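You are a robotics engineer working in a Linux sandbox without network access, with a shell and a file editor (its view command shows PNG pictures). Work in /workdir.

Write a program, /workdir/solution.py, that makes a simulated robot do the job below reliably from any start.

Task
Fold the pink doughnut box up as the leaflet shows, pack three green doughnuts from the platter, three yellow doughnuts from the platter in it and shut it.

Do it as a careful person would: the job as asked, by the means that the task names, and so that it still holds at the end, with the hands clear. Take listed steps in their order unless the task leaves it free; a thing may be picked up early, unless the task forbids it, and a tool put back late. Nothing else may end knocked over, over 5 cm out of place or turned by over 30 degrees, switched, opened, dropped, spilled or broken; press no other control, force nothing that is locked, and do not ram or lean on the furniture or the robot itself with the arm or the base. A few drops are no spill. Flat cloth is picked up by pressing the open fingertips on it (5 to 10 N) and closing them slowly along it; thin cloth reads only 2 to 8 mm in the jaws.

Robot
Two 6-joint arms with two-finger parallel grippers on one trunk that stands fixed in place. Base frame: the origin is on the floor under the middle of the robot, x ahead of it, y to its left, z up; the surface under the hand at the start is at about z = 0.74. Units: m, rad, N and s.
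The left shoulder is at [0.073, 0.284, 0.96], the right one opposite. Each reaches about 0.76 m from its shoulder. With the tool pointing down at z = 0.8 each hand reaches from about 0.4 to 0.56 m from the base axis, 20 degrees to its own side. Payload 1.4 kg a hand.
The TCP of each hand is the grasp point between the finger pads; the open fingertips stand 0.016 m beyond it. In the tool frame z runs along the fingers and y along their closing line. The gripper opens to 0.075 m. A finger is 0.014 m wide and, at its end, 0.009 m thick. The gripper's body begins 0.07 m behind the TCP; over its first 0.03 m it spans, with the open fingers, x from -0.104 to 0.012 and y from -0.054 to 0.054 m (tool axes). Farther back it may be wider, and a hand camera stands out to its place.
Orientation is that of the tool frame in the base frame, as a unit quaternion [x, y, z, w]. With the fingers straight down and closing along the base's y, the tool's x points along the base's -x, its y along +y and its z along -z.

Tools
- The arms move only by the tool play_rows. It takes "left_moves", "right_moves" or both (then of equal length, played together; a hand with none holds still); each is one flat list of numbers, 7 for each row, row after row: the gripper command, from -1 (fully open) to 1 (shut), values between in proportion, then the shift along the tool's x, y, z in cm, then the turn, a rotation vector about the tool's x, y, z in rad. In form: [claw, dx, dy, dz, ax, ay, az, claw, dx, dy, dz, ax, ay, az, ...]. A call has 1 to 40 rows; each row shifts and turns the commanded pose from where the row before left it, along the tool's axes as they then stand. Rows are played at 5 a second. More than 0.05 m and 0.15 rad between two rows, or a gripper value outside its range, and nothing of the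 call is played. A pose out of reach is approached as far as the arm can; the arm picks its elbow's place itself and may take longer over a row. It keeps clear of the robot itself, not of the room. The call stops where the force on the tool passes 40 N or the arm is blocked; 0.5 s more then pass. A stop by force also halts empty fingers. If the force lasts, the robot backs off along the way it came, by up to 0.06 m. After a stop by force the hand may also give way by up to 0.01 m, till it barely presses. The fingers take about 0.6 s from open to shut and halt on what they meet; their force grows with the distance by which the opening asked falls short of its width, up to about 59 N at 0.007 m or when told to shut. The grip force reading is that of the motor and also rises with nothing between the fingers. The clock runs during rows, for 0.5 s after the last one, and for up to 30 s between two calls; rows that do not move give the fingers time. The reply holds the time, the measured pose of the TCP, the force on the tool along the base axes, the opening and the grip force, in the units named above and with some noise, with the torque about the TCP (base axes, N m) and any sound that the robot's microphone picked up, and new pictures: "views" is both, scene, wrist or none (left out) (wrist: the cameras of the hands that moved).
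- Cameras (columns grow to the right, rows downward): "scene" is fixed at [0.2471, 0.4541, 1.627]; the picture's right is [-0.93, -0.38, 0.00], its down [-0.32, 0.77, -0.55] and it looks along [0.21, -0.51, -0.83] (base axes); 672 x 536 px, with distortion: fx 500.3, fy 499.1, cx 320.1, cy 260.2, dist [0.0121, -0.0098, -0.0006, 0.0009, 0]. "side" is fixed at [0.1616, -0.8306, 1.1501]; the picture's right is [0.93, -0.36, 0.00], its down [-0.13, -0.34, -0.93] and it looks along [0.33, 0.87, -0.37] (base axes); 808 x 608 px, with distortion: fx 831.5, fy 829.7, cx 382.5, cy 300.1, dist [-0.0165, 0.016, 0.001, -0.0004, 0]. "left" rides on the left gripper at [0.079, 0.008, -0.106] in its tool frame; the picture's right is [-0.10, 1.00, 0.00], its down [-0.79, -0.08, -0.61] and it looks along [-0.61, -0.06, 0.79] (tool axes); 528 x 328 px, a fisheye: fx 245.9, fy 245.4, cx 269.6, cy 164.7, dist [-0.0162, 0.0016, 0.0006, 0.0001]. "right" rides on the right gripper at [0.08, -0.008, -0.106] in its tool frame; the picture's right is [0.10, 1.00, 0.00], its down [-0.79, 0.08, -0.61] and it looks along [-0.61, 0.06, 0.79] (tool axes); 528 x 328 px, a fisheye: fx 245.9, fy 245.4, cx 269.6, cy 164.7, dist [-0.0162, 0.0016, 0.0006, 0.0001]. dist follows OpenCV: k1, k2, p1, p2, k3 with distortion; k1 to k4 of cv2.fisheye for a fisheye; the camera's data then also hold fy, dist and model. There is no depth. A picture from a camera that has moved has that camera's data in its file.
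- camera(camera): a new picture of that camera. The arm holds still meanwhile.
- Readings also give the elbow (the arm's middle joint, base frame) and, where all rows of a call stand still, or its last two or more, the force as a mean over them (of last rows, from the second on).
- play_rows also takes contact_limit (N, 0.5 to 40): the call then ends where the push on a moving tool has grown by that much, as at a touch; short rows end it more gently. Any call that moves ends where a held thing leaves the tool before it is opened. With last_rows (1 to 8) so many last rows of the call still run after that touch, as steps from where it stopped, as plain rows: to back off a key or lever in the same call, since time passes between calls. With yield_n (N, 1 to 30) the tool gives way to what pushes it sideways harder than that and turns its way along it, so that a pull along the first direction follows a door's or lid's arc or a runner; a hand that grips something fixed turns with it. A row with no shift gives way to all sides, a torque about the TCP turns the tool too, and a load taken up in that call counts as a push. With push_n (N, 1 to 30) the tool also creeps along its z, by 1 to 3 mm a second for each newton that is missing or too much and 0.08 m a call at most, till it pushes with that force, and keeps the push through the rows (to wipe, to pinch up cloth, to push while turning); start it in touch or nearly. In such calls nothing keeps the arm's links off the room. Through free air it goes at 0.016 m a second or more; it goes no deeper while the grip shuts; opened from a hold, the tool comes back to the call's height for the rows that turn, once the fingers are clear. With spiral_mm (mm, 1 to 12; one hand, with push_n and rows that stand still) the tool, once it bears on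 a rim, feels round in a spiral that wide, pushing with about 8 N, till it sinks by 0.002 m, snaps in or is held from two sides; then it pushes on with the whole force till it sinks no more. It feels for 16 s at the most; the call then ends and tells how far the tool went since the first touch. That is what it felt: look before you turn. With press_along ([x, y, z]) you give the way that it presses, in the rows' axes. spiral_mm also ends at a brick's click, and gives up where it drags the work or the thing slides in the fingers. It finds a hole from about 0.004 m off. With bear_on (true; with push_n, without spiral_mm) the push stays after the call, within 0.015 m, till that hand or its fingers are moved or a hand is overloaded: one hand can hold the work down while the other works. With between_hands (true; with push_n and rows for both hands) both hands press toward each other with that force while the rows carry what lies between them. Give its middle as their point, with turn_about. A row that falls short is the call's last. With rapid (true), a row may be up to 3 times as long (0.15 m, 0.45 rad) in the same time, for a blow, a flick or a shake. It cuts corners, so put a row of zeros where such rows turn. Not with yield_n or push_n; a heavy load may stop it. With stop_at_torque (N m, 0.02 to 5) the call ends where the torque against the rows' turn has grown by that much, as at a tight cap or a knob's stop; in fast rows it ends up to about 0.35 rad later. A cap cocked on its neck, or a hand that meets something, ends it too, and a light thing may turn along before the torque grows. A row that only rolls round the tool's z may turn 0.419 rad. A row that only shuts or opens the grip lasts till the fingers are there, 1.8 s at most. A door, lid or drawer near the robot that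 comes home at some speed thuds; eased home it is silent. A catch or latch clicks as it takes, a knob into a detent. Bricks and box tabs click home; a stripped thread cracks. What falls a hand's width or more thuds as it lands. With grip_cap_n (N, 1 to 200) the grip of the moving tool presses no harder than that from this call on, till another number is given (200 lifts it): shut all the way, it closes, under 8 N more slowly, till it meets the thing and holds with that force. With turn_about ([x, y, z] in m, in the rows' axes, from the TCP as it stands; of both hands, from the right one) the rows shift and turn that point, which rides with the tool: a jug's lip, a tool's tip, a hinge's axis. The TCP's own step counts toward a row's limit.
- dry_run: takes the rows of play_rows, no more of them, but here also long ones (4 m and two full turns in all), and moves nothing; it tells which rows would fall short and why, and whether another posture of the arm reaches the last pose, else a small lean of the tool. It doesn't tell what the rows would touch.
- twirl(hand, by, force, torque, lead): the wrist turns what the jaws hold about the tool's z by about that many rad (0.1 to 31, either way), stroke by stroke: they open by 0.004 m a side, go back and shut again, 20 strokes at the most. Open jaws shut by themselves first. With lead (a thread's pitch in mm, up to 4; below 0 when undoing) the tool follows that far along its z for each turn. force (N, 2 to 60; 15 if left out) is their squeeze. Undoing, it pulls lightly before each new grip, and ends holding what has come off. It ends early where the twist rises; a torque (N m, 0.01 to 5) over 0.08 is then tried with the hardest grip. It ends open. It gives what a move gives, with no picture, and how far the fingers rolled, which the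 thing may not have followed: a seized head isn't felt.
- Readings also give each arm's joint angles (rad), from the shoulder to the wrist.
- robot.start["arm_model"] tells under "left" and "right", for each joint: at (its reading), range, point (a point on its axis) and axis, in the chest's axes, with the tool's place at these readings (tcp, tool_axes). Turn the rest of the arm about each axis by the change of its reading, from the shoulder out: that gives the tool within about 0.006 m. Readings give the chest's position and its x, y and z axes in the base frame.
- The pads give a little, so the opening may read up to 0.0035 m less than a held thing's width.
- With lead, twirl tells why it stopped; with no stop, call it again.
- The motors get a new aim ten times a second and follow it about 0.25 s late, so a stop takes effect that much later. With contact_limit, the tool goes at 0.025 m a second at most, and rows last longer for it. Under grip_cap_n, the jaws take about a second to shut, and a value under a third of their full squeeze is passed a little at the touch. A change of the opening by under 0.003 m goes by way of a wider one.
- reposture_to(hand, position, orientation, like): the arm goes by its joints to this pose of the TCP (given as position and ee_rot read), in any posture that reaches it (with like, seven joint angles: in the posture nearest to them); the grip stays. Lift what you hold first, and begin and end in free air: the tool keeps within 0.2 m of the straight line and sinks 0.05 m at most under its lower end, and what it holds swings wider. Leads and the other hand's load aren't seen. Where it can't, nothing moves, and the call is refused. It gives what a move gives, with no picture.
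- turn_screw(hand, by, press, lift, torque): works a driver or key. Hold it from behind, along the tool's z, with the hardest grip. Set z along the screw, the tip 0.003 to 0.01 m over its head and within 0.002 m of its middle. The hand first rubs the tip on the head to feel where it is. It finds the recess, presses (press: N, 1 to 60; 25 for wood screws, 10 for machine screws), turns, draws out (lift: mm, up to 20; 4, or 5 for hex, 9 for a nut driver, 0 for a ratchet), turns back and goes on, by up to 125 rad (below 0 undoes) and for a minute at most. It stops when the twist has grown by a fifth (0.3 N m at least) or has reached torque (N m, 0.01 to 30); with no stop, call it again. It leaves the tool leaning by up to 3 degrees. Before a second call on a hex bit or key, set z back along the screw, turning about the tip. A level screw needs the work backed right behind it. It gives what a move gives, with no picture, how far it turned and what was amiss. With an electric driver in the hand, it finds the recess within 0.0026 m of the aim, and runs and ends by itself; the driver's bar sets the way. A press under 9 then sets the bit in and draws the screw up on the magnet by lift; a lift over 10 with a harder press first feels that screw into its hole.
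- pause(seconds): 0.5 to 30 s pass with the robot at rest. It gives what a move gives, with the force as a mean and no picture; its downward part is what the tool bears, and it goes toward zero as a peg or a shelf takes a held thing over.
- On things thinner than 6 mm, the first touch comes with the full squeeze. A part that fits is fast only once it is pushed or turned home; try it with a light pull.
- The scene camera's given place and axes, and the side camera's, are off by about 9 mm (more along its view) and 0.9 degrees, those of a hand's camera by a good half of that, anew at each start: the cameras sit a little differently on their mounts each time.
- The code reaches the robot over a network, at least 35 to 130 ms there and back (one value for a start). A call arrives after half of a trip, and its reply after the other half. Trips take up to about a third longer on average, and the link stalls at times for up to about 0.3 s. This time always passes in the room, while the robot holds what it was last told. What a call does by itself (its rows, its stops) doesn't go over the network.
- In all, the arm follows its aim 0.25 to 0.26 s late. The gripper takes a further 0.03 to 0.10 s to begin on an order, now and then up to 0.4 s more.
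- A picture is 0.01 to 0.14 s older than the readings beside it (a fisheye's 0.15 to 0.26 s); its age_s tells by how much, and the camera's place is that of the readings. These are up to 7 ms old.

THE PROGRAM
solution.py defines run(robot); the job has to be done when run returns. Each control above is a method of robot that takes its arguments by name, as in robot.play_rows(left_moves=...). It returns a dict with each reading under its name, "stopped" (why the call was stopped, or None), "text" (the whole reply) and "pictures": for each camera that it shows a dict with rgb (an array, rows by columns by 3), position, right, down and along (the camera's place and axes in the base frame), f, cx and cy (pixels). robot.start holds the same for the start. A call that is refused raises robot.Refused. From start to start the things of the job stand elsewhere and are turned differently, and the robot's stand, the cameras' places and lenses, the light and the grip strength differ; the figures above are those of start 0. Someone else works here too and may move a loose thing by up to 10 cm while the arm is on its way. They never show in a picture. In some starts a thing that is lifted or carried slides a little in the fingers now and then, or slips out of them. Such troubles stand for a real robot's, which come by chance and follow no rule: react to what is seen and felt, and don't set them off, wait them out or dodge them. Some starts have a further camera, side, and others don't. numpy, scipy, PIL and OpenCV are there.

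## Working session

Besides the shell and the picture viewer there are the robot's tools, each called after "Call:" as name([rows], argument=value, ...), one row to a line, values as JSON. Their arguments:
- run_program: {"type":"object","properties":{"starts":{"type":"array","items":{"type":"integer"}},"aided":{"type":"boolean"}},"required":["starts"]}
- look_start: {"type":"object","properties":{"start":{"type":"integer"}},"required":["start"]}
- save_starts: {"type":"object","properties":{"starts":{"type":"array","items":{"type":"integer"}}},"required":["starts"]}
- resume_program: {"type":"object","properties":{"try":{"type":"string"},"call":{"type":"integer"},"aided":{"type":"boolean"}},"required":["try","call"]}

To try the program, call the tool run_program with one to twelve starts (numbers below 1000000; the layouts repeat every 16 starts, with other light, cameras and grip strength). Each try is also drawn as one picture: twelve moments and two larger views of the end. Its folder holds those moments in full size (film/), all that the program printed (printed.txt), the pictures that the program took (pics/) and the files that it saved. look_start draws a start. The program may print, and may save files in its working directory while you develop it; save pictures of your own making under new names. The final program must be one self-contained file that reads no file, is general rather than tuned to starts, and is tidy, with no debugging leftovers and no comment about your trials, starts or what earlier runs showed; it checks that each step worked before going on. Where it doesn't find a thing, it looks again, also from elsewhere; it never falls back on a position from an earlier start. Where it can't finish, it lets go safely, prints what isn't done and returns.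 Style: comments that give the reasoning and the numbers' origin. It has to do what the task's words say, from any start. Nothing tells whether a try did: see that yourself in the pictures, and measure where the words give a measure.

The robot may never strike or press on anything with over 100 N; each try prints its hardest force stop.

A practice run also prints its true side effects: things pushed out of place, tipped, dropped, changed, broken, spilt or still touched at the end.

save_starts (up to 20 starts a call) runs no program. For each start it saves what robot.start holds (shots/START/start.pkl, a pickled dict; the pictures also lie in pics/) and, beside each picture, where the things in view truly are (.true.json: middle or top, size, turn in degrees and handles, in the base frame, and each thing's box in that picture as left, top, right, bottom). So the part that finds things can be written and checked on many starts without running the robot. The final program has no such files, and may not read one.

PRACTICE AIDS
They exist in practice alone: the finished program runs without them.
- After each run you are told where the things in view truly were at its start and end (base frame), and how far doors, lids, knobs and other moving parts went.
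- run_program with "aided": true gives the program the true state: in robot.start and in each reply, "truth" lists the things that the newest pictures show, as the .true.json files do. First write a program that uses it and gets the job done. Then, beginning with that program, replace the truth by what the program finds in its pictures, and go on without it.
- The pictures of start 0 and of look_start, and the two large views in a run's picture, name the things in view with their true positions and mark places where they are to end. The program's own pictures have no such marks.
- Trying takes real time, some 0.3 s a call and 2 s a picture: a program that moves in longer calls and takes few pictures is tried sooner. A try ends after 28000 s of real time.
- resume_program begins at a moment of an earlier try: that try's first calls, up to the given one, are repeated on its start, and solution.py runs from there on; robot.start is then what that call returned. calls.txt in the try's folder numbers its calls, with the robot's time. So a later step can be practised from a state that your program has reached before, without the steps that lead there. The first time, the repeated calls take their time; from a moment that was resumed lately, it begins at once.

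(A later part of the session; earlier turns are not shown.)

```bash
cd /workdir && cat exp/common.py && cat exp/e6.py
```

```text
def start_no(): return int(os.getcwd().split('start')[-1])
def look(g,arm,free={},quiet=False):
    v=g.view(arm);t=truth(g);b0=g.box.copy()
    for n in b0.angle:
        if n in t: b0.angle[n]=t[n]
    b,sh,d=track([v],b0,free,(20,12,7,4,3))
    if sh<0.3 or not quiet: print('  look',f'{sh:.2f}',mm(apply(inv(g.box.T),b.T[:3,3])[:2]),f'{np.degrees(b.place[2]-g.box.place[2]):.0f}',' '.join(f'{ini(n)}={b.angle[n]:.0f}+-{d[n]:.0f}({t.get(n)})' for n in free))
    if sh>0.45: g.box=b
    if 'box' in t:
        tp=np.r_[t['box'][0][:2],np.radians(t['box'][1])]
        if not hasattr(g,'bias'): g.bias=g.box.place-tp
        if np.linalg.norm(b0.place[:2]-tp[:2]-g.bias[:2])>0.07: raise Failed('box ran away')
        if np.linalg.norm((g.box.place-tp-g.bias)[:2])>0.008 or abs((g.box.place-tp-g.bias)[2])>0.04: print('  OFF TRUTH',mm(g.box.place-tp-g.bias));g.box.place=tp+g.bias
    for n in b0.angle:
        if n in t: g.box.angle[n]=t[n]
def best(arm,options,make):
    out=[]
    for o in options:
        q=None;m=0;marg=9
        for st in make(*o):
            q,e=arm.solve(st.T,q,st.wrench);m=max(m,e);c=q+arm.torques(q,st.wrench)/STIFFNESS;marg=min(marg,(c-arm.range[:,0]).min(),(arm.range[:,1]-c).min())
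        out.append((m*100-min(marg,0.25),o,m,marg))
    out.sort(key=lambda x:x[0]);return out[0]
def goto(g,arm,T,width=None,top=0.11,**k):
    if width is not None: arm.asked=width
    A=arm.pose(arm.aim);top=g.box.z+top;qs=[]
    far=np.linalg.norm(A[:2,3]-T[:2,3])>0.03 or np.linalg.norm(rotvec(A[:3,:3].T@T[:3,:3]))>0.5
    if far and A[2,3]<top-0.01: B=A.copy();B[2,3]=top;qs.append(arm.solve(B,arm.aim)[0])
    q=arm.solve(T)[0]
    if far and T[2,3]<top-0.01: B=T.copy();B[2,3]=top;qs.append(arm.solve(B,q)[0])
    return g.swing(arm,*qs,q,**k)
def note(arm): return f' [w{arm.width*1e3:.0f} g{arm.squeeze:.0f} F{arm.force()[2]:.0f}]'
def tip(arm): return apply(arm.pose(),(0,0,0.015))
def sn(a): return np.sin(np.radians(a))
def cs(a): return np.cos(np.radians(a))
def slide(g,arm,xy,F=6):
    def mk(yaw):
        R=hand_down(np.degrees(g.box.place[2])+yaw);p=apply(g.box.T,(0,0,CARD));d=np.r_[np.array(xy)-g.box.place[:2],0];pull=unit(d)*0.35*(F+0.6)
        return [Step(placed(p+0.07*UP,R),0.06),Step(placed(p+0.008*UP,R)),Step(placed(p,R),None,-F*UP,p),Step(placed(p,R),None,pull-F*UP,p),Step(placed(p+d,R),None,pull-F*UP,p+d),Step(placed(p+d,R),None,-F*UP,p+d),Step(placed(p+d+0.004*UP,R)),Step(placed(p+d+0.07*UP,R))]
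    S=mk(*best(arm,[(0,),(90,),(-90,)],mk)[1])
    goto(g,arm,S[0].T,0.06,rest=0);g.move(arm,S[1:],pace=0.012,rest=2,picture=True);g.box.place[:2]=xy;look(g,arm)
def CR(box,name,al,sd):
    if name!='inner wall': return Crease(box,name,al,sd)
    c=Crease(box,'wall top',al,sd);c.length=0.052;return c
def ang(g,name): return g.box.angle[name]+(g.box.angle['wall top'] if name=='inner wall' else 0)
def pinch_steps(c,th0,top,d0,N=18,pitch=9,M=0.4,push=3,L=None,over=0,a0=-2.5):
    L=L or c.length;hc=L*sn(th0);Lc=L*cs(th0)
    def S(d,a,w,F,ask,at,push=0,z=0):
        p=c.point(-d,CARD/2+z+max(0,0.007*sn(a)));T=c.by_inner(p,a,w)
        T=turn_about(p,T[:3,1],np.radians(pitch))@T;T[2,3]+=0.007*abs(sn(pitch))
        return Step(T,ask,-F*c.up-push*c.out,p+at*c.out)
    w0=min(OPEN,d0+Lc+over+0.008);w=d0+Lc-0.002
    pre=[S(d0,a0,w0,0,w0,0,z=0.06),S(d0,a0,w0,0,w0,0,z=0.008),S(d0,a0,w0,3,w0,w0/2),S(d0,a0,w0,8,w0,w0/2)]
    grab=[S(d0,a0,w0,F,w0,w0/2) for F in((N+8)/2,N-2,N)]+[S(w-Lc,a0,w,N,0,0.4*w)]
    roll=[]
    for t in np.arange(th0+4,top+1,4):
        w-=0.0005;ez=L*sn(t)-CARD;D=np.hypot(w,hc);d=np.sqrt(D*D-ez*ez)-L*cs(t);a=np.degrees(np.arcsin(ez/D)-np.arctan2(hc,w))
        F=N*np.interp(t,(24,44),(1,0.85))
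        roll.append(S(d,a,w,F,0,-0.004-min(1,(t-th0)/15)*M/F*np.interp(t,(24,44),(1,0.6)),push*cs(a)**4*np.interp(t,(24,44),(1,0))))
    wo=min(OPEN,w+0.02)
    off=[S(d,a,wo,4,wo,0),S(d,a*0.7,wo,0,wo,0,z=0.02),S(d+0.02,0,wo,0,wo,0,z=0.07)]
    return pre,grab,roll,off
def pinch(g,arm,name,top=44,along=0,peek=False,th0=None,**k):
    th0=max(0,ang(g,name)) if th0 is None else th0;d0=min(0.021,0.069-k.get('over',0)-(k.get('L') or CR(g.box,name,0,1).length)*cs(th0))
    sc,o,m,marg=best(arm,[(along*sd,sd) for sd in(1,-1)],lambda al,sd:(lambda P:[P[0][-1],P[2][-1]])(pinch_steps(CR(g.box,name,al,sd),th0,top,d0,**k)))
    if m>0.01: raise Failed(f'pinch {name} out of reach {m}')
    goto(g,arm,pinch_steps(CR(g.box,name,*o),th0,top,d0,**k)[0][0].T,OPEN,rest=2,picture=True);look(g,arm,quiet=True)
    c=CR(g.box,name,*o);pre,grab,roll,off=pinch_steps(c,th0,top,d0,**k)
    ok=g.move(arm,pre[:2],rest=0) and g.move(arm,pre[2:],pace=0.005,rest=0)
    e=tip(arm)-apply(pre[-1].T,(0,0,0.015));c.origin+=e-(e@c.out)*c.out
    pre,grab,roll,off=pinch_steps(c,th0,top,d0-e@c.out,**k);s=f'pinch {ini(name)} {o[1]} m{marg:.1f} e{e@c.out*1e3:.0f}'
    ok=ok and g.move(arm,grab,rest=2,grip_cap_n=11);s+=note(arm)
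    ok=ok and g.move(arm,roll[:1],rest=0) and g.move(arm,roll[1:],rest=8,grip_cap_n=18,picture=peek);s+=note(arm)
    if peek: log(g,'top',arm)
    g.move(arm,off,rest=2,picture=True,grip_cap_n=200);look(g,arm,{name:10},quiet=True);print(s,'' if ok else 'STOP','=>',ang(g,name))
def wof(th,a,so): return (CARD+so*cs(th-a))/sn(th-a)
def thof(w,a,so): return a+np.degrees(np.arctan2(so,w)+np.arcsin(min(1,CARD/np.hypot(w,so))))
def kept(top): return 0.68*(top-14.5)
def fold_steps(c,th0,top,F=4,M=0.28,L=None,flat=0):
    L=L or c.length;a=-3 if th0<30 else 0
    so=min(0.024,L*sn(th0)-(0 if th0<22 else 0.004))
    def S(th,a,w,F,ask,up=0,out=0,M=M):
        return Step(c.by_outer(c.turned(th,L,-CARD/2)+up*c.up+out*c.out,a,w,so),ask,-F*c.up,c.point(-M/max(F,1),0))
    w=min(0.062,wof(th0,a,so));wo=min(OPEN,w+0.016)
    pre=[S(th0,a,wo,0,wo,0.06,0.008),S(th0,a,wo,0,wo,0.004,0.008),S(th0,a,wo,F if th0<22 else 0,wo,0,0.008,M=0)]
    go=[]
    for x in np.linspace(w,CARD,max(1,int((w-CARD)/0.0033))+1):
        th=thof(x,a,so);go.append(S(th,a,x,F,max(0,x-min(0.007,0.55/np.hypot(x,so)/8400))))
    go[-1].width=0
    go+=[S(t,t-90,CARD,F,0) for t in np.linspace(90,top,2+int((top-90)/6))[1:]]
    if flat:
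        l=L-so+0.002
        def P(t,a,w,F,up=0):
            p=c.turned(t,l,-CARD/2)+(up+0.003*cs(a))*c.up;return Step(c.by_outer(p,a,w),w,-F*c.up,p)
        go+=[P(top+(165-top)*f,(top-90)*(1-f),0.012+0.03*f,7+5*f) for f in np.linspace(0.12,1,8)]+[P(t,0,0.042,14) for t in np.linspace(165,flat,3)[1:]]
        off=[P(t,0,0.042,F) for t,F in((flat,7),(165,2),(150,0),(130,0),(110,0))]+[P(100,0,0.042,0,0.07)]
        return pre,go,off
    t1=kept(top)
    off=[S(t,t-90,CARD,F/2,0,M=0.1) for t in np.linspace(top,max(t1,85),2+int((top-85)/7))[1:]]
    off+=[S(t1,0,0.03,0,0.03,0.002,0.013),S(t1,0,0.03,0,0.03,0.07,0.013)]
    return pre,go,off
def fold(g,arm,name,top,along=0,hold=3,peek=False,th0=None,**k):
    th0=ang(g,name) if th0 is None else th0
    for top in range(top,100,-4):
        sc,o,m,marg=best(arm,[(along,sd) for sd in(1,-1)],lambda al,sd:(lambda P:[P[0][-1],P[1][-3],P[1][-1]])(fold_steps(CR(g.box,name,al,sd),th0,top,**k)))
        if m<0.001 and marg>0.03: break
    else: raise Failed(f'fold {name} out of reach {m}')
    pre,go,off=fold_steps(CR(g.box,name,*o),th0,top,**k)
    goto(g,arm,pre[0].T,pre[0].width,rest=1)
    ok=g.move(arm,pre[1:],pace=0.012,rest=0) and g.move(arm,go,rest=hold*5,picture=peek);s=f'fold {ini(name)} {o[1]} m{marg:.1f} {th0:.0f}>{top}'+note(arm)
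    if peek: log(g,'top',arm)
    g.move(arm,off,rest=2,picture=True);g.box.angle[name]=kept(top);look(g,arm,{name:10},quiet=True);print(s,'' if ok else 'STOP','=>',ang(g,name))
def twist_steps(box,name,side,top,F=8,reach=0.038,depth=0.023,inside=0.055,lean=80,off=np.eye(4)):
    p=PANELS[name];th0=box.angle[name];b=box.copy();sx=np.sign(p.hinge[0]);sy=p.out[1]
    def S(th,s,ask,F=0,up=0,inside=inside):
        b.angle[name]=th;b.angle[p.parent]=s;fr=b.frames()[name]
        at=apply(fr,(sx*(0.155-depth+up),sy*(0.079+reach),CARD/2));z=-sx*fr[:3,0];y=side*fr[:3,2]
        return Step(placed(at,np.array([np.cross(y,z),y,z]).T)@off,ask,-F*UP,apply(b.T,(sx*0.106,sy*(0.079-inside),0)))
    s0=box.angle[p.parent];s1=lean
    pre=[S(th0,s0,0.035,up=depth+0.035),S(th0,s0,0.035)]
    go=[S(th0,s1,0,F/2),S(th0,s1,0,F)]+[S(t,s1,0,F) for t in np.linspace(th0,top,24)[1:]]
    t1=0.6*(top-14.5);off=[S(t1+(top-t1)*f,s1,0,F*(0.3+0.5*f),inside=inside*f*f) for f in np.linspace(1,0,10)[1:]]+[S(t1,s0,0),S(t1,s0,0.025),S(t1,s0,0.025,up=depth+0.04)]
    return pre,go,off
def twist(g,arm,name,top=138,hold=3,peek=False,**k):
    for lean in(79,82,85) if 'far' in name else (83,):
        k['lean']=lean;sc,o,m,marg=best(arm,[(1,),(-1,)],lambda sd:(lambda P:[P[0][-1],P[1][6],P[1][12],P[1][18],P[1][-1]])(twist_steps(g.box,name,sd,top,**k)))
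        if marg>0.06: break
    if m>0.005: raise Failed(f'twist {name} out of reach {m}')
    pre,go,off=twist_steps(g.box,name,*o,top,**k);goto(g,arm,pre[0].T,pre[0].width,rest=2,picture=True);look(g,arm,quiet=True)
    pre,go,off=twist_steps(g.box,name,*o,top,**k);ok=g.move(arm,pre+[Step(pre[-1].T,0)],pace=0.012,rest=3)
    e=(inv(pre[-1].T)@arm.pose())[:3,3];e[1]=0;pre,go,off=twist_steps(g.box,name,*o,top,off=pose(e*[0,0,1]),**k)
    ok=ok and g.move(arm,go,rest=hold*5,picture=peek);s=f'twist {ini(name)} {o[0]} l{lean} m{marg:.1f} e{mm(e)}'+note(arm)
    if peek and 'box' in truth(g): t=truth(g);s+=f" top{t.get(name)} y{t['box'][1]-np.degrees(g.box.place[2]):.0f}"
    g.move(arm,off,rest=2,picture=True);g.box.angle[name]=kept(top);p0=g.box.place.copy();look(g,arm,{name:10},quiet=True);print(s,'' if ok else 'STOP','=>',g.box.angle[name],'moved',mm(g.box.place-p0))
def crease(g,arm,name,top,**k):
    for i in range(3):
        pinch(g,arm,name)
        if g.box.angle[name]>11: break
    else: raise Failed(name)
    fold(g,arm,name,top,**k)

def lever_steps(c,th0,top,N=19,L=None,amax=52,dmax=0.024,over=0,M=0.4,amin=0):
    L=L or c.length
    P=lambda t:np.array([L*cs(t)+0.0015*sn(t),L*sn(t)-0.0015*cs(t)-CARD/2])
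    d=min(dmax,0.069-P(th0)[0]-over);so=P(th0)[1]+0.003
    def S(a,w,F,ask,at=0,z=0,dd=0):
        p=c.point(-d-dd,CARD/2+z+max(0,0.007*sn(a)));return Step(c.by_inner(p,a,w),ask,-F*c.up,p+at*c.out)
    w0=min(OPEN,d+P(th0)[0]+over+0.008)
    pre=[S(0,w0,0,w0,z=0.09),S(0,w0,0,w0,z=0.006),S(0,w0,6,w0),S(0,w0,N-5,w0),S(0,w0,N,w0)];go=[];a=0;t=th0
    while True:
        x,z=P(t);x+=d;free=90+a-t<45
        if not free: a=np.degrees(np.arctan2(z,x)-np.arcsin(min(0.95,so/np.hypot(x,z))))
        a=np.clip(max(a,t-85,amin*(t-th0)/(top-th0)),0,amax);w=max(0.004,x*cs(a)+z*sn(a));F=N*np.interp(a,(25,50),(1,0.8))
        go.append(S(a,w,F,0,d-max(d+0.002,min(1,(t-th0)/20)*M/F)));go[-1].t=t
        if t>=top: break
        t=min(top,t+(10 if free and a>t-80 else 5))
    off=[S(a,OPEN,4,OPEN),S(a*0.7,OPEN,0,OPEN,z=0.003),S(12,OPEN,0,OPEN,z=0.012,dd=0.008),S(8,OPEN,0,OPEN,z=0.10,dd=0.008)]
    return pre,go,off
def lever(g,arm,name,top,along=0,peek=False,cap=15,**k):
    th0=ang(g,name)
    sc,o,m,marg=best(arm,[(along*sd,sd) for sd in(1,-1)],lambda al,sd:(lambda P:[P[0][-1],P[1][-1]])(lever_steps(CR(g.box,name,al,sd),th0,top,**k)))
    pre,go,off=lever_steps(CR(g.box,name,*o),th0,top,**k);goto(g,arm,pre[0].T,pre[0].width,rest=1)
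    ok=g.move(arm,pre[1:],pace=0.012,rest=0) and g.move(arm,go[:1],grip_cap_n=cap,rest=0)
    ok=ok and g.move(arm,go[1:],rest=15,grip_cap_n=cap,picture=peek)
    if peek: log(g,f'top{cap}',arm)
    g.move(arm,off,rest=2,picture=True,grip_cap_n=200);look(g,arm,quiet=True);log(g,f'lever {ok}',arm)
def pitched(T,p,pitch): return turn_about(p,T[:3,1],np.radians(pitch))@T
def coarse(steps):
    last=None
    for st in steps:
        if last is not None and abs(st.width-last)<0.0032 and st.width>0: st.width=last
        last=st.width
    return steps
def tuck_steps(c,f0,pitch=0,H=8,V=10):
    def S(p,a,w,ask,H=0,V=0,at=0,back=0):
        T=pitched(c.by_outer(p,a,w),p,pitch)@pose((0,0,-back));return Step(T,ask,-H*c.out-V*c.up,p-at*c.out)
    p0=c.turned(f0,0.043,-0.008);p1=c.point(0.0015,0.037)
    pre=[S(p0,-45,OPEN,OPEN,back=0.06),S(p0,-45,OPEN,OPEN)]
    rise=[S(c.turned(f,np.interp(f,(f0,90),(0.043,0.037)),-0.0015),-45,OPEN,OPEN,H*(f-f0)/(90-f0),2.5*(f-f0)/(90-f0)) for f in np.linspace(f0,90,8)]
    rise+=[S(p1,-45,0.044,0.044,H,2.5)]
    over=[S(p1,a,0.044,0.044,np.interp(a,(-35,-5),(H,2)),np.interp(a,(-35,-10),(2.5,V)),np.interp(a,(-35,-20),(0,0.042))) for a in np.linspace(-45,0,10)[1:]]
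    down=[]
    for i in np.linspace(25,80,9):
        w=0.0085+0.037*cs(i)+0.0015*sn(i);down.append(S(c.point(0.0015,0.049-0.037*sn(i)+0.0015*cs(i)),0,w,w-0.002,1,2+(V-2)*cs(i)/cs(25),w))
    p2=c.point(0.0015,0.014);down+=[S(p2,0,0.01,0,0,4,0.01)]
    return pre,rise,over,coarse(down),[S(p2,0,0.01,0,0,0),S(p2+0.008*c.out,0,0.026,0.026),S(p2+0.008*c.out,0,0.026,0.026,back=0.08)]
def pin(g,arm,xy,F=18,push=(0,0,0)):
    def mk(yaw):
        R=hand_down(np.degrees(g.box.place[2])+yaw,15,-90);p=apply(g.box.T,(*xy,CARD+0.002))
        return [Step(placed(p+0.07*UP,R),0.02),Step(placed(p+0.006*UP,R)),Step(placed(p,R),None,-6*UP,p),Step(placed(p,R),None,(4-F)*UP,p),Step(placed(p,R),None,-F*UP+g.box.T[:3,:3]@push,p)]
    S=mk(*best(arm,[(0,),(90,),(-90,)],mk)[1]);goto(g,arm,S[0].T,0.02,rest=0);g.move(arm,S[1:],pace=0.012,rest=0)
    return [S[2],S[1],S[0]]
def tuck(g,arm,along=0.0,**k):
    f0=g.box.angle['front wall']
    sc,o,m,marg=best(arm,[(sd,p) for sd in(1,-1) for p in(0,10,-10)],lambda sd,p:(lambda P:[P[0][-1],P[1][-1],P[2][-1],P[3][-1]])(tuck_steps(Crease(g.box,'front wall',along,sd),f0,p,**k)))
    print('tuck',o,f'{m:.3f} {marg:.2f}')
    mk=lambda:tuck_steps(Crease(g.box,'front wall',along,o[0]),f0,o[1],**k)
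    free=pin(g,g.left,(0,0.2),push=(0,-3,0))
    goto(g,arm,mk()[0][0].T,OPEN,top=0.14,rest=2,picture=True);look(g,arm)
    pre,rise,over,down,off=mk()
    for tag,S in(('pre',pre),('rise',rise),('over',over[:5]),('over',over[5:]),('down',down[:4]),('down',down[4:-1]),('shut',down[-1:])):
        ok=g.move(arm,S,pace=0.012,rest=1 if tag!='shut' else 5,picture=True);log(g,tag,arm)
        if not ok: break
    g.move(arm,off,rest=2,picture=True);log(g,'end',arm);g.move(g.left,free);look(g,arm,quiet=True)
def flatten_steps(c,th0,top,N=18,d=0.048,amax=38):
    L=c.length
    def S(a,w,F,ask,at=0,z=0):
        p=c.point(-d,CARD/2+z+max(0,0.007*sn(a)));return Step(c.by_inner(p,a,w),ask,-F*c.up,p+at*c.out)
    pre=[S(0,OPEN,0,OPEN,z=0.08),S(0,OPEN,0,OPEN,z=0.006),S(10,OPEN,6,OPEN),S(20,OPEN,N-5,OPEN)];go=[]
    for t in np.linspace(th0,top,14):
        x,z=c.turned(t,0.036,-CARD/2)@c.out-c.origin@c.out+d,(c.turned(t,0.036,-CARD/2)-c.origin)@c.up-CARD/2
        a=min(np.interp(t,(th0,105),(25,amax)),np.degrees(np.arctan2(z,x)))
        w=max((d*sn(t)+CARD/2)/sn(t-a),(d+L*cs(t))*cs(a)+L*sn(t)*sn(a) if t<90+a else 0)
        go.append(S(a,w,N*np.interp(t,(110,150),(1,0.85)),w-0.0015,np.interp(t,(110,160),(d-0.025,0.008))*min(1,1.0)))
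    return pre,coarse(go),[S(a,0.05,8,0.05),S(25,OPEN,4,OPEN),S(10,OPEN,0,OPEN,z=0.012),S(5,OPEN,0,OPEN,z=0.09)]
def flatten(g,arm,name,top,hold=3,**k):
    th0=g.box.angle[name]
    sc,o,m,marg=best(arm,[(0,sd) for sd in(1,-1)],lambda al,sd:flatten_steps(Crease(g.box,name,al,sd),th0,top,**k)[1][::3])
    pre,go,off=flatten_steps(Crease(g.box,name,*o),th0,top,**k);goto(g,arm,pre[0].T,OPEN,rest=0)
    ok=g.move(arm,pre[1:]+go,pace=0.012,rest=5*hold,picture=True);log(g,f'flat m{marg:.2f}',arm)
    g.move(arm,off,rest=2,picture=True);look(g,arm,{name:10},quiet=True);print('flatten',ok,'=>',g.box.angle[name])
def carry(g,arm,name,place,along=0):
    place=np.array(place,float);p0=g.box.place.copy();b=g.box.copy();th=b.angle[name]
    if np.linalg.norm(place[:2]-p0[:2])<0.008 and abs(place[2]-p0[2])<0.05: return
    def mk(sd):
        def S(t,ask,up=0,out=0):
            b.place=p0+t*(place-p0);c=Crease(b,name,along,sd);return Step(placed(c.point(out,c.length-0.022+up),c.hand(0)),ask)
        o=0.04*cs(th)
        return [S(0,0.04,0.06,o),S(0,0.04,0,o),S(0,0,0,o),S(0,0,0,o/2),S(0,0)]+[S(t,0,0.002) for t in np.linspace(0,1,5)]+[S(1,0),S(1,0.04,0,o/2),S(1,0.04,0,o),S(1,0.04,0.06,o)]
    sc,o,m,marg=best(arm,[(1,),(-1,)],lambda sd:mk(sd)[1::4])
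    if m>0.005: raise Failed(f'carry out of reach {m}')
    S=mk(*o);goto(g,arm,S[0].T,0.04,rest=0);ok=g.move(arm,S[1:],pace=0.012,rest=2,picture=True);g.box.place=place;look(g,arm,quiet=True)
    print('carry',mm(g.box.place-place),'' if ok else 'STOP')
def run(robot):
    g=Rig(Spy(robot));g.robot.g=g;g.calibrate();L=g.left;save(g)
    try: work(g,L)
    except Failed as e: print('FAILED',e)
def work(g,L):
    x0=g.box.place[0];A=(0.365,0.29,0);B=(0.405,0.27,0)
    slide(g,L,A[:2])
    crease(g,L,'far side',150,hold=[3,8][start_no()//16%2]);carry(g,L,'far side',A)
    twist(g,L,'far front ear',124,peek=True)
    carry(g,L,'far side',B)
    crease(g,L,'near side',138,hold=[8,20][start_no()//16%2])
    if g.box.angle['near side']<84: flatten(g,L,'near side',153)
    twist(g,L,'near front ear',124,peek=True)
    for k in({},dict(a0=-3.5),dict(a0=-4,pitch=4),dict(a0=-1),dict(pitch=14)):
        pinch(g,L,'inner wall',top=52,M=0.35,along=-0.02,**k)
        if ang(g,'inner wall')>7: break
    else: return
    for i in range(3):
        lever(g,L,'inner wall',132,along=-0.04,cap=13.5)
        if ang(g,'inner wall')>66: break
    else: return
    for i in range(3):
        pinch(g,L,'front wall',top=48,L=0.0515,th0=0,over=max(0,0.05*cs(ang(g,'inner wall')+g.box.angle['front wall'])),along=-0.04)
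        if g.box.angle['front wall']>8: break
    else: return
    for i in range(2):
        lever(g,L,'front wall',92,L=0.0505,along=-0.04,peek=True,cap=13,amin=45,over=max(0,0.05*cs(ang(g,'inner wall')+g.box.angle['front wall'])))
        if g.box.angle['front wall']>40: break
    carry(g,L,'far side',(0.37,0.19,0))
    save(g);tuck(g,g.right);save(g)
```

```bash
cd /workdir && cat src/a_geom.py src/b_box.py src/d_arm.py src/e_rig.py src/f_fold.py dev/dbg.py
```

```text
import cv2
import numpy as np
from scipy.ndimage import map_coordinates

TABLE = 0.74  # height of the table top, as given; refined when the arms are calibrated
UP = np.array([0.0, 0.0, 1.0])


class Failed(Exception):
    """A step could not be done; the text says which."""


# ----------------------------------------------------------------------------- geometry

def rot(v):
    return cv2.Rodrigues(np.asarray(v, float))[0]


def rotvec(R):
    return cv2.Rodrigues(np.ascontiguousarray(R))[0].ravel()


def pose(p=(0, 0, 0), R=np.eye(3)):
    T = np.eye(4)
    T[:3, :3], T[:3, 3] = R, p
    return T


def inv(T):
    return pose(-T[:3, :3].T @ T[:3, 3], T[:3, :3].T)


def nudge(x):
    """Pose from a shift and a rotation vector."""
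    return pose(x[:3], rot(x[3:6]))


def on_table(x, y, yaw, z=0.0):
    return pose((x, y, z), rot((0, 0, yaw)))


def apply(T, P):
    return np.asarray(P, float) @ T[:3, :3].T + T[:3, 3]


def unit(v):
    return v / (np.linalg.norm(v, axis=-1, keepdims=True) + 1e-12)


def turn_about(point, axis, angle):
    R = rot(np.asarray(axis) * angle)
    return pose(point - R @ point, R)


def blend(A, B, t):
    R = A[:3, :3] @ rot(t * rotvec(A[:3, :3].T @ B[:3, :3]))
    return pose(A[:3, 3] + t * (B[:3, 3] - A[:3, 3]), R)


def hand_down(yaw=0.0, lean=0.0, towards=0.0):
    """Fingers down, turned by yaw, then pointing `lean` off the vertical to the heading `towards` (degrees).
    At yaw 0 the hand camera looks along +x and the jaws close along y."""
    yaw, lean, towards = np.radians([yaw, lean, towards])
    return rot(lean * np.array([np.sin(towards), -np.cos(towards), 0])) @ rot((0, 0, yaw)) @ np.diag([-1.0, 1, -1])


def placed(p, R, point=(0, 0, 0.015)):
    """Tool pose that puts `point` of the tool (by default the fingertips' middle) at p."""
    return pose(np.asarray(p, float) - R @ np.asarray(point, float), R)


def jacobian(f, x, step=1e-5):
    r = f(x)
    return r, np.array([(f(x + step * e) - r) / step for e in np.eye(len(x))]).T


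# ----------------------------------------------------------------------------- the box
# Box frame: origin on the table under the middle of the bottom, y towards the lid, x to the far side.
# All sizes were measured on pictures of the flat blank. The card is 3 mm thick and hinges at half of that.

CARD = 0.003


def mirrored(half):
    return half + [(-x, y) for x, y in half[::-1]]


def panel_table():
    """name: (parent, a point of the hinge, direction from the hinge out along the panel, outline)."""
    table = {
        "bottom": (None, (0, 0), (0, 1), mirrored([(0.109, -0.082), (0.109, 0.081)])),
        "front wall": ("bottom", (0, -0.082), (0, -1), mirrored([(0.108, -0.131), (0.108, -0.082)])),
        "wall top": ("front wall", (0, -0.131), (0, -1), mirrored([(0.106, -0.138), (0.107, -0.131)])),
        "inner wall": ("wall top", (0, -0.138), (0, -1), mirrored([(0.1032, -0.1832), (0.106, -0.138)])),
        "back wall": ("bottom", (0, 0.081), (0, 1), mirrored([(0.108, 0.081), (0.108, 0.131)])),
        "lid": ("back wall", (0, 0.131), (0, 1), mirrored([(0.104, 0.131), (0.104, 0.283)])),
        "lid flap": ("lid", (0, 0.283), (0, 1), mirrored([(0.1003, 0.283), (0.0879, 0.3255)])),
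    }
    ear = [(0.110, 0.079), (0.155, 0.079), (0.155, 0.1178), (0.1455, 0.1364), (0.110, 0.1364)]
    wing = [(0.104, 0.133), (0.1161, 0.1404), (0.127, 0.1515), (0.1367, 0.1657), (0.1453, 0.1833),
            (0.1453, 0.2622), (0.104, 0.2787)]
    side = [(0.109, -0.078), (0.1577, -0.078), (0.1577, 0.078), (0.109, 0.078)]
    for name, sx in (("far", 1), ("near", -1)):
        table[name + " side"] = ("bottom", (sx * 0.109, 0), (sx, 0), [(sx * x, y) for x, y in side[::sx]])
        table[name + " wing"] = ("lid", (sx * 0.104, 0.22), (sx, 0), [(sx * x, y) for x, y in wing[::sx]])
        for end, sy in (("front", -1), ("back", 1)):
            table[f"{name} {end} ear"] = (name + " side", (sx * 0.132, sy * 0.079), (0, sy),
                                          [(sx * x, sy * y) for x, y in ear[::sx * sy]])
    return table


class Panel:
    def __init__(self, parent, hinge, out, outline):
        self.parent = parent
        self.hinge = np.array([*hinge, CARD / 2])
        self.out = np.array([*out, 0.0])
        self.axis = np.cross(self.out, UP)  # a positive turn about it raises the panel
        self.outline = np.array([(x, y, CARD / 2) for x, y in outline])  # anticlockwise
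        self.normals = unit(np.cross(np.roll(self.outline, -1, 0) - self.outline, UP))
        self.length = ((self.outline - self.hinge) @ self.out).max()
        # Points for the edge search, every 6 mm, leaving out the corners.
        points, normals = [], []
        for a, b, n in zip(self.outline, np.roll(self.outline, -1, 0), self.normals):
            size = np.linalg.norm(b - a)
            count = int((size - 0.006) / 0.006)
            for k in range(count):
                points.append(a + (b - a) * (0.003 + (k + 0.5) / count * (size - 0.006)) / size)
                normals.append(n)
        self.points, self.point_normals = np.array(points), np.array(normals)


PANELS = {name: Panel(*entry) for name, entry in panel_table().items()}
HINGES = [name for name in PANELS if name != "bottom"]


class Box:
    """What is known of the box: its place on the table and each crease's angle (degrees, 0 = flat)."""

    def __init__(self, place, z=TABLE):
        self.place = np.array(place, float)  # x, y, yaw
        self.z = z
        self.angle = dict.fromkeys(HINGES, 0.0)

    def copy(self):
        twin = Box(self.place, self.z)
        twin.angle = dict(self.angle)
        return twin

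    @property
    def T(self):
        return on_table(*self.place, self.z)

    def frames(self):
        """For each panel the pose that carries its points from the flat blank to the world."""
        frames = {"bottom": self.T}
        for name in HINGES:
            p = PANELS[name]
            frames[name] = frames[p.parent] @ turn_about(p.hinge, p.axis, np.radians(self.angle[name]))
        return frames


def first_hit(frames, eye, rays):
    """Distance along each ray to the nearest panel (inf if none) and that panel's index."""
    best, which = np.full(len(rays), np.inf), np.full(len(rays), -1)
    for k, (name, p) in enumerate(PANELS.items()):
        back = inv(frames[name])
        o, d = apply(back, eye), rays @ back[:3, :3].T
        t = (CARD / 2 - o[2]) / np.where(np.abs(d[:, 2]) < 1e-9, 1e-9, d[:, 2])
        inside = ((o + t[:, None] * d) @ p.normals.T - (p.outline * p.normals).sum(1)).max(1) < 0.0005
        hit = inside & (t > 0) & (t < best)
        best[hit], which[hit] = t[hit], k
    return best, which


# ----------------------------------------------------------------------------- the arms

JOINTS = [0, 1, 3, 4, 5, 6]  # the third reading is a dummy
# N m per rad of lag, and the lag (rad) that dry friction leaves, both measured by pressing on the table.
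STIFFNESS = np.array([80.0, 80, 80, 10, 10, 10])
FRICTION = np.array([0.004, 0.013, 0.011, 0.008, 0.007, 0.006])
OPEN = 0.075
# What calibration may find, as typical value and spread: 6 zero offsets of the joints (rad),
# their give under load (rad per N m), and shift and turn of the camera on its mount.
TYPICAL = np.r_[np.zeros(6), 0, 0.0015, 0.0005, 0.005, 0.005, 0, np.zeros(6)]
SPREAD = np.r_[[0.04] * 6, 1e-5, 0.0006, 0.0006, 0.003, 0.003, 1e-5, [0.004] * 3, [0.006] * 3]


class Step:
    """A pose for the tool, with the opening to ask for and a force (N) to exert at a point, in the world's axes."""

    def __init__(self, T, width=None, force=(0, 0, 0), point=None):
        self.T, self.width = T, width
        force = np.asarray(force, float)
        lever = np.zeros(3) if point is None else point - T[:3, 3]
        self.wrench = np.r_[force, np.cross(lever, force)]


class Arm:
    def __init__(self, hand, start):
        self.hand = hand
        model, chest = start["arm_model"][hand], np.array(start["chest position"])
        self.zero, self.range = np.array(model["at"])[JOINTS], np.array(model["range"])[JOINTS]
        self.points, self.axes = np.array(model["point"])[JOINTS] + chest, unit(np.array(model["axis"])[JOINTS])
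        U, _, V = np.linalg.svd(np.array(model["tool_axes"]).T)
        self.home = pose(np.array(model["tcp"]) + chest, U @ V)
        self.mount = inv(self.home) @ View(start["pictures"][hand]).T
        self.fitted = TYPICAL.copy()
        self.asked = OPEN
        self.read(start)
        self.restart()

    def read(self, reply):
        self.q = np.array(reply[self.hand + "_joint angles"])[JOINTS]
        self.width, self.squeeze = reply[self.hand + "_grip_width"], reply[self.hand + "_grasp_force"]

    def restart(self):
        """After a stop the robot commands the pose that the arm has."""
        self.aim, self.command = self.q.copy(), self.q.copy()
        self.lead, self.wrench = np.zeros(6), np.zeros(6)

    def chain(self, q):
        """Tool pose, and a point and the axis of each joint, as the motors reckon them."""
        T, points, axes = np.eye(4), np.empty((6, 3)), np.empty((6, 3))
        for i in range(6):
            points[i], axes[i] = T[:3, :3] @ self.points[i] + T[:3, 3], T[:3, :3] @ self.axes[i]
            T = T @ turn_about(self.points[i], self.axes[i], q[i] - self.zero[i])
        return T @ self.home, points, axes

    def torques(self, q, wrench):
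        T, points, axes = self.chain(q)
        return np.cross(axes, T[:3, 3] - points) @ wrench[:3] + axes @ wrench[3:]

    def weight(self, q):
        """Gravity's torque on the joints, from rough masses of the links (kg)."""
        T, P, A = self.chain(q)
        centres = np.array([(P[1] + P[2]) / 2, (P[2] + P[3]) / 2, (P[3] + P[4]) / 2, P[5], P[5] + 0.05 * T[:3, 2]])
        masses = np.triu(np.ones((6, 5)), -1) * [1.2, 1.0, 0.45, 0.4, 0.7]
        moments = masses @ centres - masses.sum(1)[:, None] * P
        return -9.81 * (moments[:, 1] * A[:, 0] - moments[:, 0] * A[:, 1])

    def error(self, q, wrench=np.zeros(6), fitted=None):
        """What the joints' true angles differ by from their readings."""
        fitted = self.fitted if fitted is None else fitted
        return fitted[:6] + fitted[6:12] * (self.weight(q) - self.torques(q, wrench))

    def pose(self, q=None):
        """Where the tool truly is now, or would be at the readings q."""
        q = self.q if q is None else q
        return self.chain(q + self.error(q, self.wrench))[0]

    def camera(self, q):
        return self.pose(q) @ self.mount @ nudge(self.fitted[12:])

    def solve(self, T, q=None, wrench=np.zeros(6)):
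        """Readings at which the tool truly has the pose T, and the miss (m) left by the joints' limits."""
        q = self.guess(T) if q is None else q
        low, high = self.range[:, 0] + 0.02, self.range[:, 1] - 0.02
        for i in range(25):
            if i < 3 or i % 4 == 0:
                error = self.error(q, wrench)
            now, points, axes = self.chain(q + error)
            miss = np.r_[T[:3, 3] - now[:3, 3], 0.2 * rotvec(T[:3, :3] @ now[:3, :3].T)]
            if np.linalg.norm(miss) < 5e-5:
                break
            J = np.r_[np.cross(axes, now[:3, 3] - points).T, 0.2 * axes.T]
            change = np.linalg.solve(J.T @ J + 1e-4 * np.eye(6), J.T @ miss)
            J[:, ((q <= low) & (change < 0)) | ((q >= high) & (change > 0))] = 0
            change = np.linalg.solve(J.T @ J + 1e-4 * np.eye(6), J.T @ miss)
            q = np.clip(q + change * min(1, 0.4 / (np.abs(change).max() + 1e-9)), low, high)
        return q, np.linalg.norm(miss)

    def guess(self, T):
        """An elbow-up posture that faces the pose, to start the solver from."""
        heading = np.arctan2(*(T[:3, 3] - 0.15 * T[:3, 2] - self.points[0])[1::-1])
        q = np.array([-heading, 0.7, 1.2, 1.1, np.pi / 2, 0.0])
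        level = self.chain(q)[0]
        q[5] = np.clip(np.arctan2(level[:3, 1] @ T[:3, 0], level[:3, 0] @ T[:3, 0]) * (self.axes[5] @ self.home[:3, 2]),
                       *self.range[5])
        return q

    def row(self, q, wrench):
        """The row that leads the joints to q. They are springs with friction, so the command runs ahead."""
        self.lead = np.clip(self.lead + 3 * (q - self.aim), -FRICTION, FRICTION)
        command = q + self.lead + self.torques(q, wrench) / STIFFNESS
        command = np.clip(command, self.range[:, 0] + 0.004, self.range[:, 1] - 0.004)
        rows, before = [], self.chain(self.command)[0]
        after = self.chain(command)[0]
        change = inv(before) @ after
        count = int(max(np.linalg.norm(change[:3, 3]) / 0.049, np.linalg.norm(rotvec(change[:3, :3])) / 0.148)) + 1
        for k in range(count):
            change = inv(blend(before, after, k / count)) @ blend(before, after, (k + 1) / count)
            rows.append([1 - 2 * self.asked / OPEN, *(100 * change[:3, 3]), *rotvec(change[:3, :3])])
        self.aim, self.command, self.wrench = q, command, wrench
        return rows

    def rows_to(self, q):
        """Rows for a move through free air, straight in the joints, so that none meets its limit."""
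        begin, A, B = self.aim, self.chain(self.aim)[0], self.chain(q)[0]
        count = int(max(np.linalg.norm(A[:3, 3] - B[:3, 3]) / 0.035, np.linalg.norm(rotvec(A[:3, :3].T @ B[:3, :3])) / 0.12,
                        np.abs(q - begin).max() / 0.14)) + 1
        return [r for k in range(count) for r in self.row(begin + (q - begin) * (k + 1) / count, np.zeros(6))]

    def rows_along(self, steps, pace):
        """Rows through the steps in straight lines, `pace` metres a row."""
        rows, A = [], self.pose(self.aim)
        for step in steps:
            before = self.wrench
            count = int(max(np.linalg.norm(step.T[:3, 3] - A[:3, 3]) / pace, np.linalg.norm(step.wrench - before) / 5,
                            np.linalg.norm(rotvec(A[:3, :3].T @ step.T[:3, :3])) / 0.12)) + 1
            # The opening changes in one go, since a change under 3 mm would loosen the jaws on the way.
            if step.width is not None:
                self.asked = float(np.clip(step.width, 0, OPEN))
            for k in range(1, count + 1):
                wrench = before + (step.wrench - before) * k / count
                rows += self.row(self.solve(blend(A, step.T, k / count), self.aim, wrench)[0], wrench)
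            A = step.T
        return rows

    def force(self):
        """Force on the fingertips, reckoned from how far the joints lag behind their command."""
        T, points, axes = self.chain(self.q)
        doubt = np.array([0.5, 1.2, 1.2, 0.08, 0.08, 0.07])  # N m of friction
        J = np.cross(axes, apply(T, (0, 0, 0.015)) - points)
        return np.linalg.lstsq(J / doubt[:, None], (self.q - self.command) * STIFFNESS / doubt, rcond=None)[0]


# ----------------------------------------------------------------------------- the robot as a whole

class Rig:
    """Both arms with their cameras, and what is known of the box."""

    def __init__(self, robot):
        self.robot, self.reply = robot, robot.start
        self.left, self.right = Arm("left", robot.start), Arm("right", robot.start)
        self.box = None

    def send(self, rows, rest=1, picture=False, **options):
        """Play rows (per arm), then stand still for `rest` rows. True if all of them were played."""
        count = max(len(r) for r in rows.values()) + rest
        for arm, own in rows.items():
            own += [[1 - 2 * arm.asked / OPEN] + [0] * 6] * (count - len(own))
        for first in range(0, count, 40):
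            moves = {arm.hand + "_moves": [float(x) for row in own[first:first + 40] for x in row] for arm, own in rows.items()}
            self.reply = self.robot.play_rows(**moves, views="wrist" if picture and first + 40 >= count else "none", **options)
            self.left.read(self.reply)
            self.right.read(self.reply)
            if self.reply["stopped"] or "as far as the arm can" in self.reply["text"]:
                for arm in rows:
                    arm.restart()
                return False
        return True

    def move(self, arm, steps, pace=0.02, **options):
        return self.send({arm: arm.rows_along(steps, pace)}, **options)

    def swing(self, arm, *postures, **options):
        return self.send({arm: [row for q in postures for row in arm.rows_to(q)]}, **options)

    def view(self, arm):
        """A hand camera's picture, with the camera where calibration puts it."""
        pictures = self.reply.get("pictures") or {}
        if arm.hand not in pictures:
            pictures = self.robot.camera(camera=arm.hand)["pictures"]
        view = View(pictures[arm.hand])
        view.T, view.arm, view.q, view.width = arm.camera(arm.q), arm, arm.q.copy(), arm.width
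        return view

    # ---- calibration

    def calibrate(self):
        """Find the blank and use it as a target: its outline tells where a hand camera truly is."""
        left, right = self.left, self.right
        self.park = {left: left.solve(placed((0.27, 0.30, 0.94), hand_down(0)))[0],
                     right: right.solve(placed((0.27, -0.32, 0.94), hand_down(0)))[0]}
        self.send({arm: arm.rows_to(q) for arm, q in self.park.items()})
        self.sightings = []
        for y in (0.2, 0.35, 0.05):
            self.swing(left, left.solve(placed((0.27, y, 0.95), hand_down(0)))[0], rest=2, picture=True)
            view = self.view(left)
            place, match = find_blank(view)
            if match > 0.4:
                self.box = Box(place)
                if self.sight(view, (30, 20, 12, 8, 5, 3, 3)):
                    break
        else:
            raise Failed("the flat box was not found")
        # Heading of the camera, distance and height of the fingertips from the spot looked at, lean and its heading.
        for arm, plan in ((left, ((60, 0.10, 0.15, 20, 120), (100, 0.12, 0.10, 0, 0), (10, 0.05, 0.08, 30, 0),
                                  (-50, 0.10, 0.14, 25, -120), (-85, 0.14, 0.10, 0, 0), (-20, -0.03, 0.12, 10, 30))),
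                          (right, ((70, 0.27, 0.17, 5, 40), (110, 0.20, 0.10, 30, 130), (50, 0.20, 0.12, 30, 10),
                                   (90, 0.16, 0.08, 10, 50)))):
            for heading, distance, height, lean, towards in plan:
                spot = apply(self.box.T, (0, 0.06 if arm is left else 0, height))
                p = spot - distance * np.array([np.cos(np.radians(heading)), np.sin(np.radians(heading)), 0])
                offset = p[:2] - arm.points[0, :2]
                p[:2] = arm.points[0, :2] + unit(offset) * np.clip(np.linalg.norm(offset), 0.24, 0.46)
                p[0] = np.clip(p[0], 0.27, self.box.place[0] + 0.06)
                self.swing(arm, arm.solve(placed(p, hand_down(heading, lean, towards)))[0], rest=2, picture=True)
                self.sight(self.view(arm), (30, 20, 12, 8, 5, 3, 3))
            self.swing(arm, self.park[arm])

    def sight(self, view, reaches):
        """Add a picture of the flat blank to the calibration and fit that anew."""
        T, doubt, share = locate_camera(view, self.box, reaches)
        if share < 0.6:
            place, match = find_blank(view, self.box.z)
            trial = Box(place, self.box.z)
            T, doubt, share = locate_camera(view, trial, reaches)
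            T = self.box.T @ inv(trial.T) @ T
        if share < 0.6:
            return False
        arm = view.arm
        tips = np.array([(0.0059, side * (view.width / 2 + 0.0016), 0.0149) for side in (-1, 1)])  # their visible ends
        seen = view.fingertips(view.project(tips, arm.mount))
        # The arm model itself is good to about a millimetre and 0.2 degrees.
        weight = np.linalg.cholesky(np.linalg.inv(doubt + np.diag([0.0007] * 3 + [0.003] * 3) ** 2)).T
        self.sightings.append((view, inv(self.box.T) @ T, weight, arm.weight(view.q), tips, seen))
        arms = (self.left, self.right)

        def misfit(x):
            fitted = {a: TYPICAL + SPREAD * x[4 + 18 * k:22 + 18 * k] for k, a in enumerate(arms)}
            blank, out = on_table(*x[:3], TABLE + 0.003 * x[3]), [x[3:]]
            for v, measured, w, load, ends, pixels in self.sightings:
                f = fitted[v.arm]
                mount = v.arm.mount @ nudge(f[12:])
                off = inv(blank @ measured) @ v.arm.chain(v.q + f[:6] + f[6:12] * load)[0] @ mount
                out += [w @ np.r_[off[:3, 3], rotvec(off[:3, :3])], np.nan_to_num(v.project(ends, mount) - pixels).ravel() / 0.7]
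            return np.concatenate(out)

        x = np.r_[self.box.place, (self.box.z - TABLE) / 0.003, np.concatenate([(a.fitted - TYPICAL) / SPREAD for a in arms])]
        for softness in (100, 10, 3, 2):
            r, J = jacobian(misfit, x)
            w = 1 / (1 + (r / softness) ** 2)
            x = x - np.linalg.solve(J.T @ (J * w[:, None]), J.T @ (w * r))
        self.box.place, self.box.z = x[:3], TABLE + 0.003 * x[3]
        for k, a in enumerate(arms):
            a.fitted = TYPICAL + SPREAD * x[4 + 18 * k:22 + 18 * k]
        self.residual = misfit(x)[37:].reshape(-1, 10)
        return True


# ----------------------------------------------------------------------------- folding a flap that lies on the table

class Crease:
    """A hinge as seen along its axis, at one spot: `out` points along the unfolded panel, `up` to where it folds."""

    def __init__(self, box, name, along=0.0, side=1):
        panel = PANELS[name]
        frame = box.frames()[panel.parent]
        self.name, self.length, self.side = name, panel.length, side
        self.origin = apply(frame, panel.hinge + along * panel.axis)
        self.out, self.up, self.axis = (frame[:3, :3] @ v for v in (panel.out, UP, panel.axis))

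    def point(self, out, up):
        return self.origin + out * self.out + up * self.up

    def turned(self, angle, along, off=0.0):
        """The point of the panel, folded by `angle`, that lies `along` from the hinge and `off` over its middle."""
        c, s = np.cos(np.radians(angle)), np.sin(np.radians(angle))
        return self.point(along * c - off * s, along * s + off * c)

    def hand(self, roll):
        """Jaws across the hinge; a positive roll raises the outer finger. `side` tells which finger that is."""
        y = self.side * self.out
        return rot(np.radians(roll) * self.axis) @ np.array([np.cross(y, -self.up), y, -self.up]).T

    def by_inner(self, p, roll, width):
        return placed(p, self.hand(roll), (0, -self.side * width / 2, 0.015))

    def by_outer(self, p, roll, width, depth=0.0):
        return placed(p, self.hand(roll), (0, self.side * width / 2, 0.015 - depth))


import pickle,os,time
np.set_printoptions(precision=3,suppress=True,linewidth=170)
NAMES={'left side':'near side','right side':'far side','left front ear':'near front ear','right front ear':'far front ear','left back ear':'near back ear','right back ear':'far back ear','left lid wing':'near wing','right lid wing':'far wing'}
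def ini(n): return ''.join(w[0] for w in n.split()) if n!='lid' else 'lid'
def truth(g,reply=None):
    out={}
    for t in (reply or g.reply).get('truth',[]):
        n=t['name'].replace('pink doughnut box ','');n=NAMES.get(n,n)
        if 'now' in t: out[n]=t['now']
        if n=='pink doughnut box': out['box']=(t['centre'],t['yaw'],t['tilt'])
    return out
def mm(v): return str((np.array(v)*1e3).round().astype(int).tolist()).replace(' ','')
def log(g,tag,*arms):
    o=f'{g.robot.n} {tag}';B=inv(g.box.T)
    for a in arms:
        T=B@a.pose();D=B@a.pose(a.aim);tip=apply(T,(0,0,0.015))
        o+=f" {a.hand[0]}{mm(tip)} e{mm(tip-apply(D,(0,0,0.015)))} r{mm(np.degrees(rotvec(T[:3,:3]@D[:3,:3].T))/1e3)} F{mm(B[:3,:3]@a.force()/1e3)} R{np.linalg.norm(g.reply.get(a.hand+'_contact_force',0)):.0f} w{a.width*1e3:.1f} g{a.squeeze:.0f}"
    t=truth(g)
    if 'box' in t: o+=f" box{mm(apply(B,t['box'][0]))}y{t['box'][1]-np.degrees(g.box.place[2]):.0f}t{t['box'][2]}"
    last=g.__dict__.setdefault('last',{})
    for k,v in t.items():
        if k!='box' and abs(v-last.get(k,0))>2.5: o+=f' {ini(k)}={v:.0f}';last[k]=v
    print(o)
class Spy:
    def __init__(s,robot,n=0): s.r=robot;s.n=n;s.start=robot.start;s.Refused=robot.Refused;s.g=None
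    def __getattr__(s,k):
        f=getattr(s.r,k)
        def call(**kw):
            r=f(**kw);s.n+=1
            for l in r['text'].split('\n'):
                if l and not l.startswith(('stops so','clock','left_','right_','chest','head','left joints allow','right joints allow','camera','picture')): print('  TXT',s.n,l[:170])
            return r
        return call
def save(g,name=None):
    r=g.robot;g.robot=None;s=g.__dict__.pop('sightings',None);rep=g.reply;g.reply=None
    def plain(o): return {k:v for k,v in o.__dict__.items()}
    pickle.dump(dict(n=r.n,left=plain(g.left),right=plain(g.right),box=plain(g.box),park=(g.park[g.left],g.park[g.right]),rest={k:v for k,v in g.__dict__.items() if k not in('left','right','box','park','robot','reply') and isinstance(v,(int,float,str,np.ndarray,list,tuple,dict,type(None)))}),open(f'state{r.n}.pkl','wb'))
    g.robot=r;g.reply=rep
    if s is not None: g.sightings=s
    print('saved',r.n,name or '')
def restore(cls,robot,run,n):
    d=pickle.load(open(f'/workdir/runs/{run}/state{n}.pkl','rb'));g=cls.__new__(cls);g.__dict__.update(d['rest'])
    g.robot=Spy(robot,n);g.reply=robot.start
    for h in('left','right'):
        a=Arm.__new__(Arm);a.__dict__.update(d[h]);setattr(g,h,a)
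        if robot.start.get(h+'_joint angles'): a.read(robot.start)
    g.box=Box.__new__(Box);g.box.__dict__.update(d['box']);g.park={g.left:d['park'][0],g.right:d['park'][1]}
    return g
```

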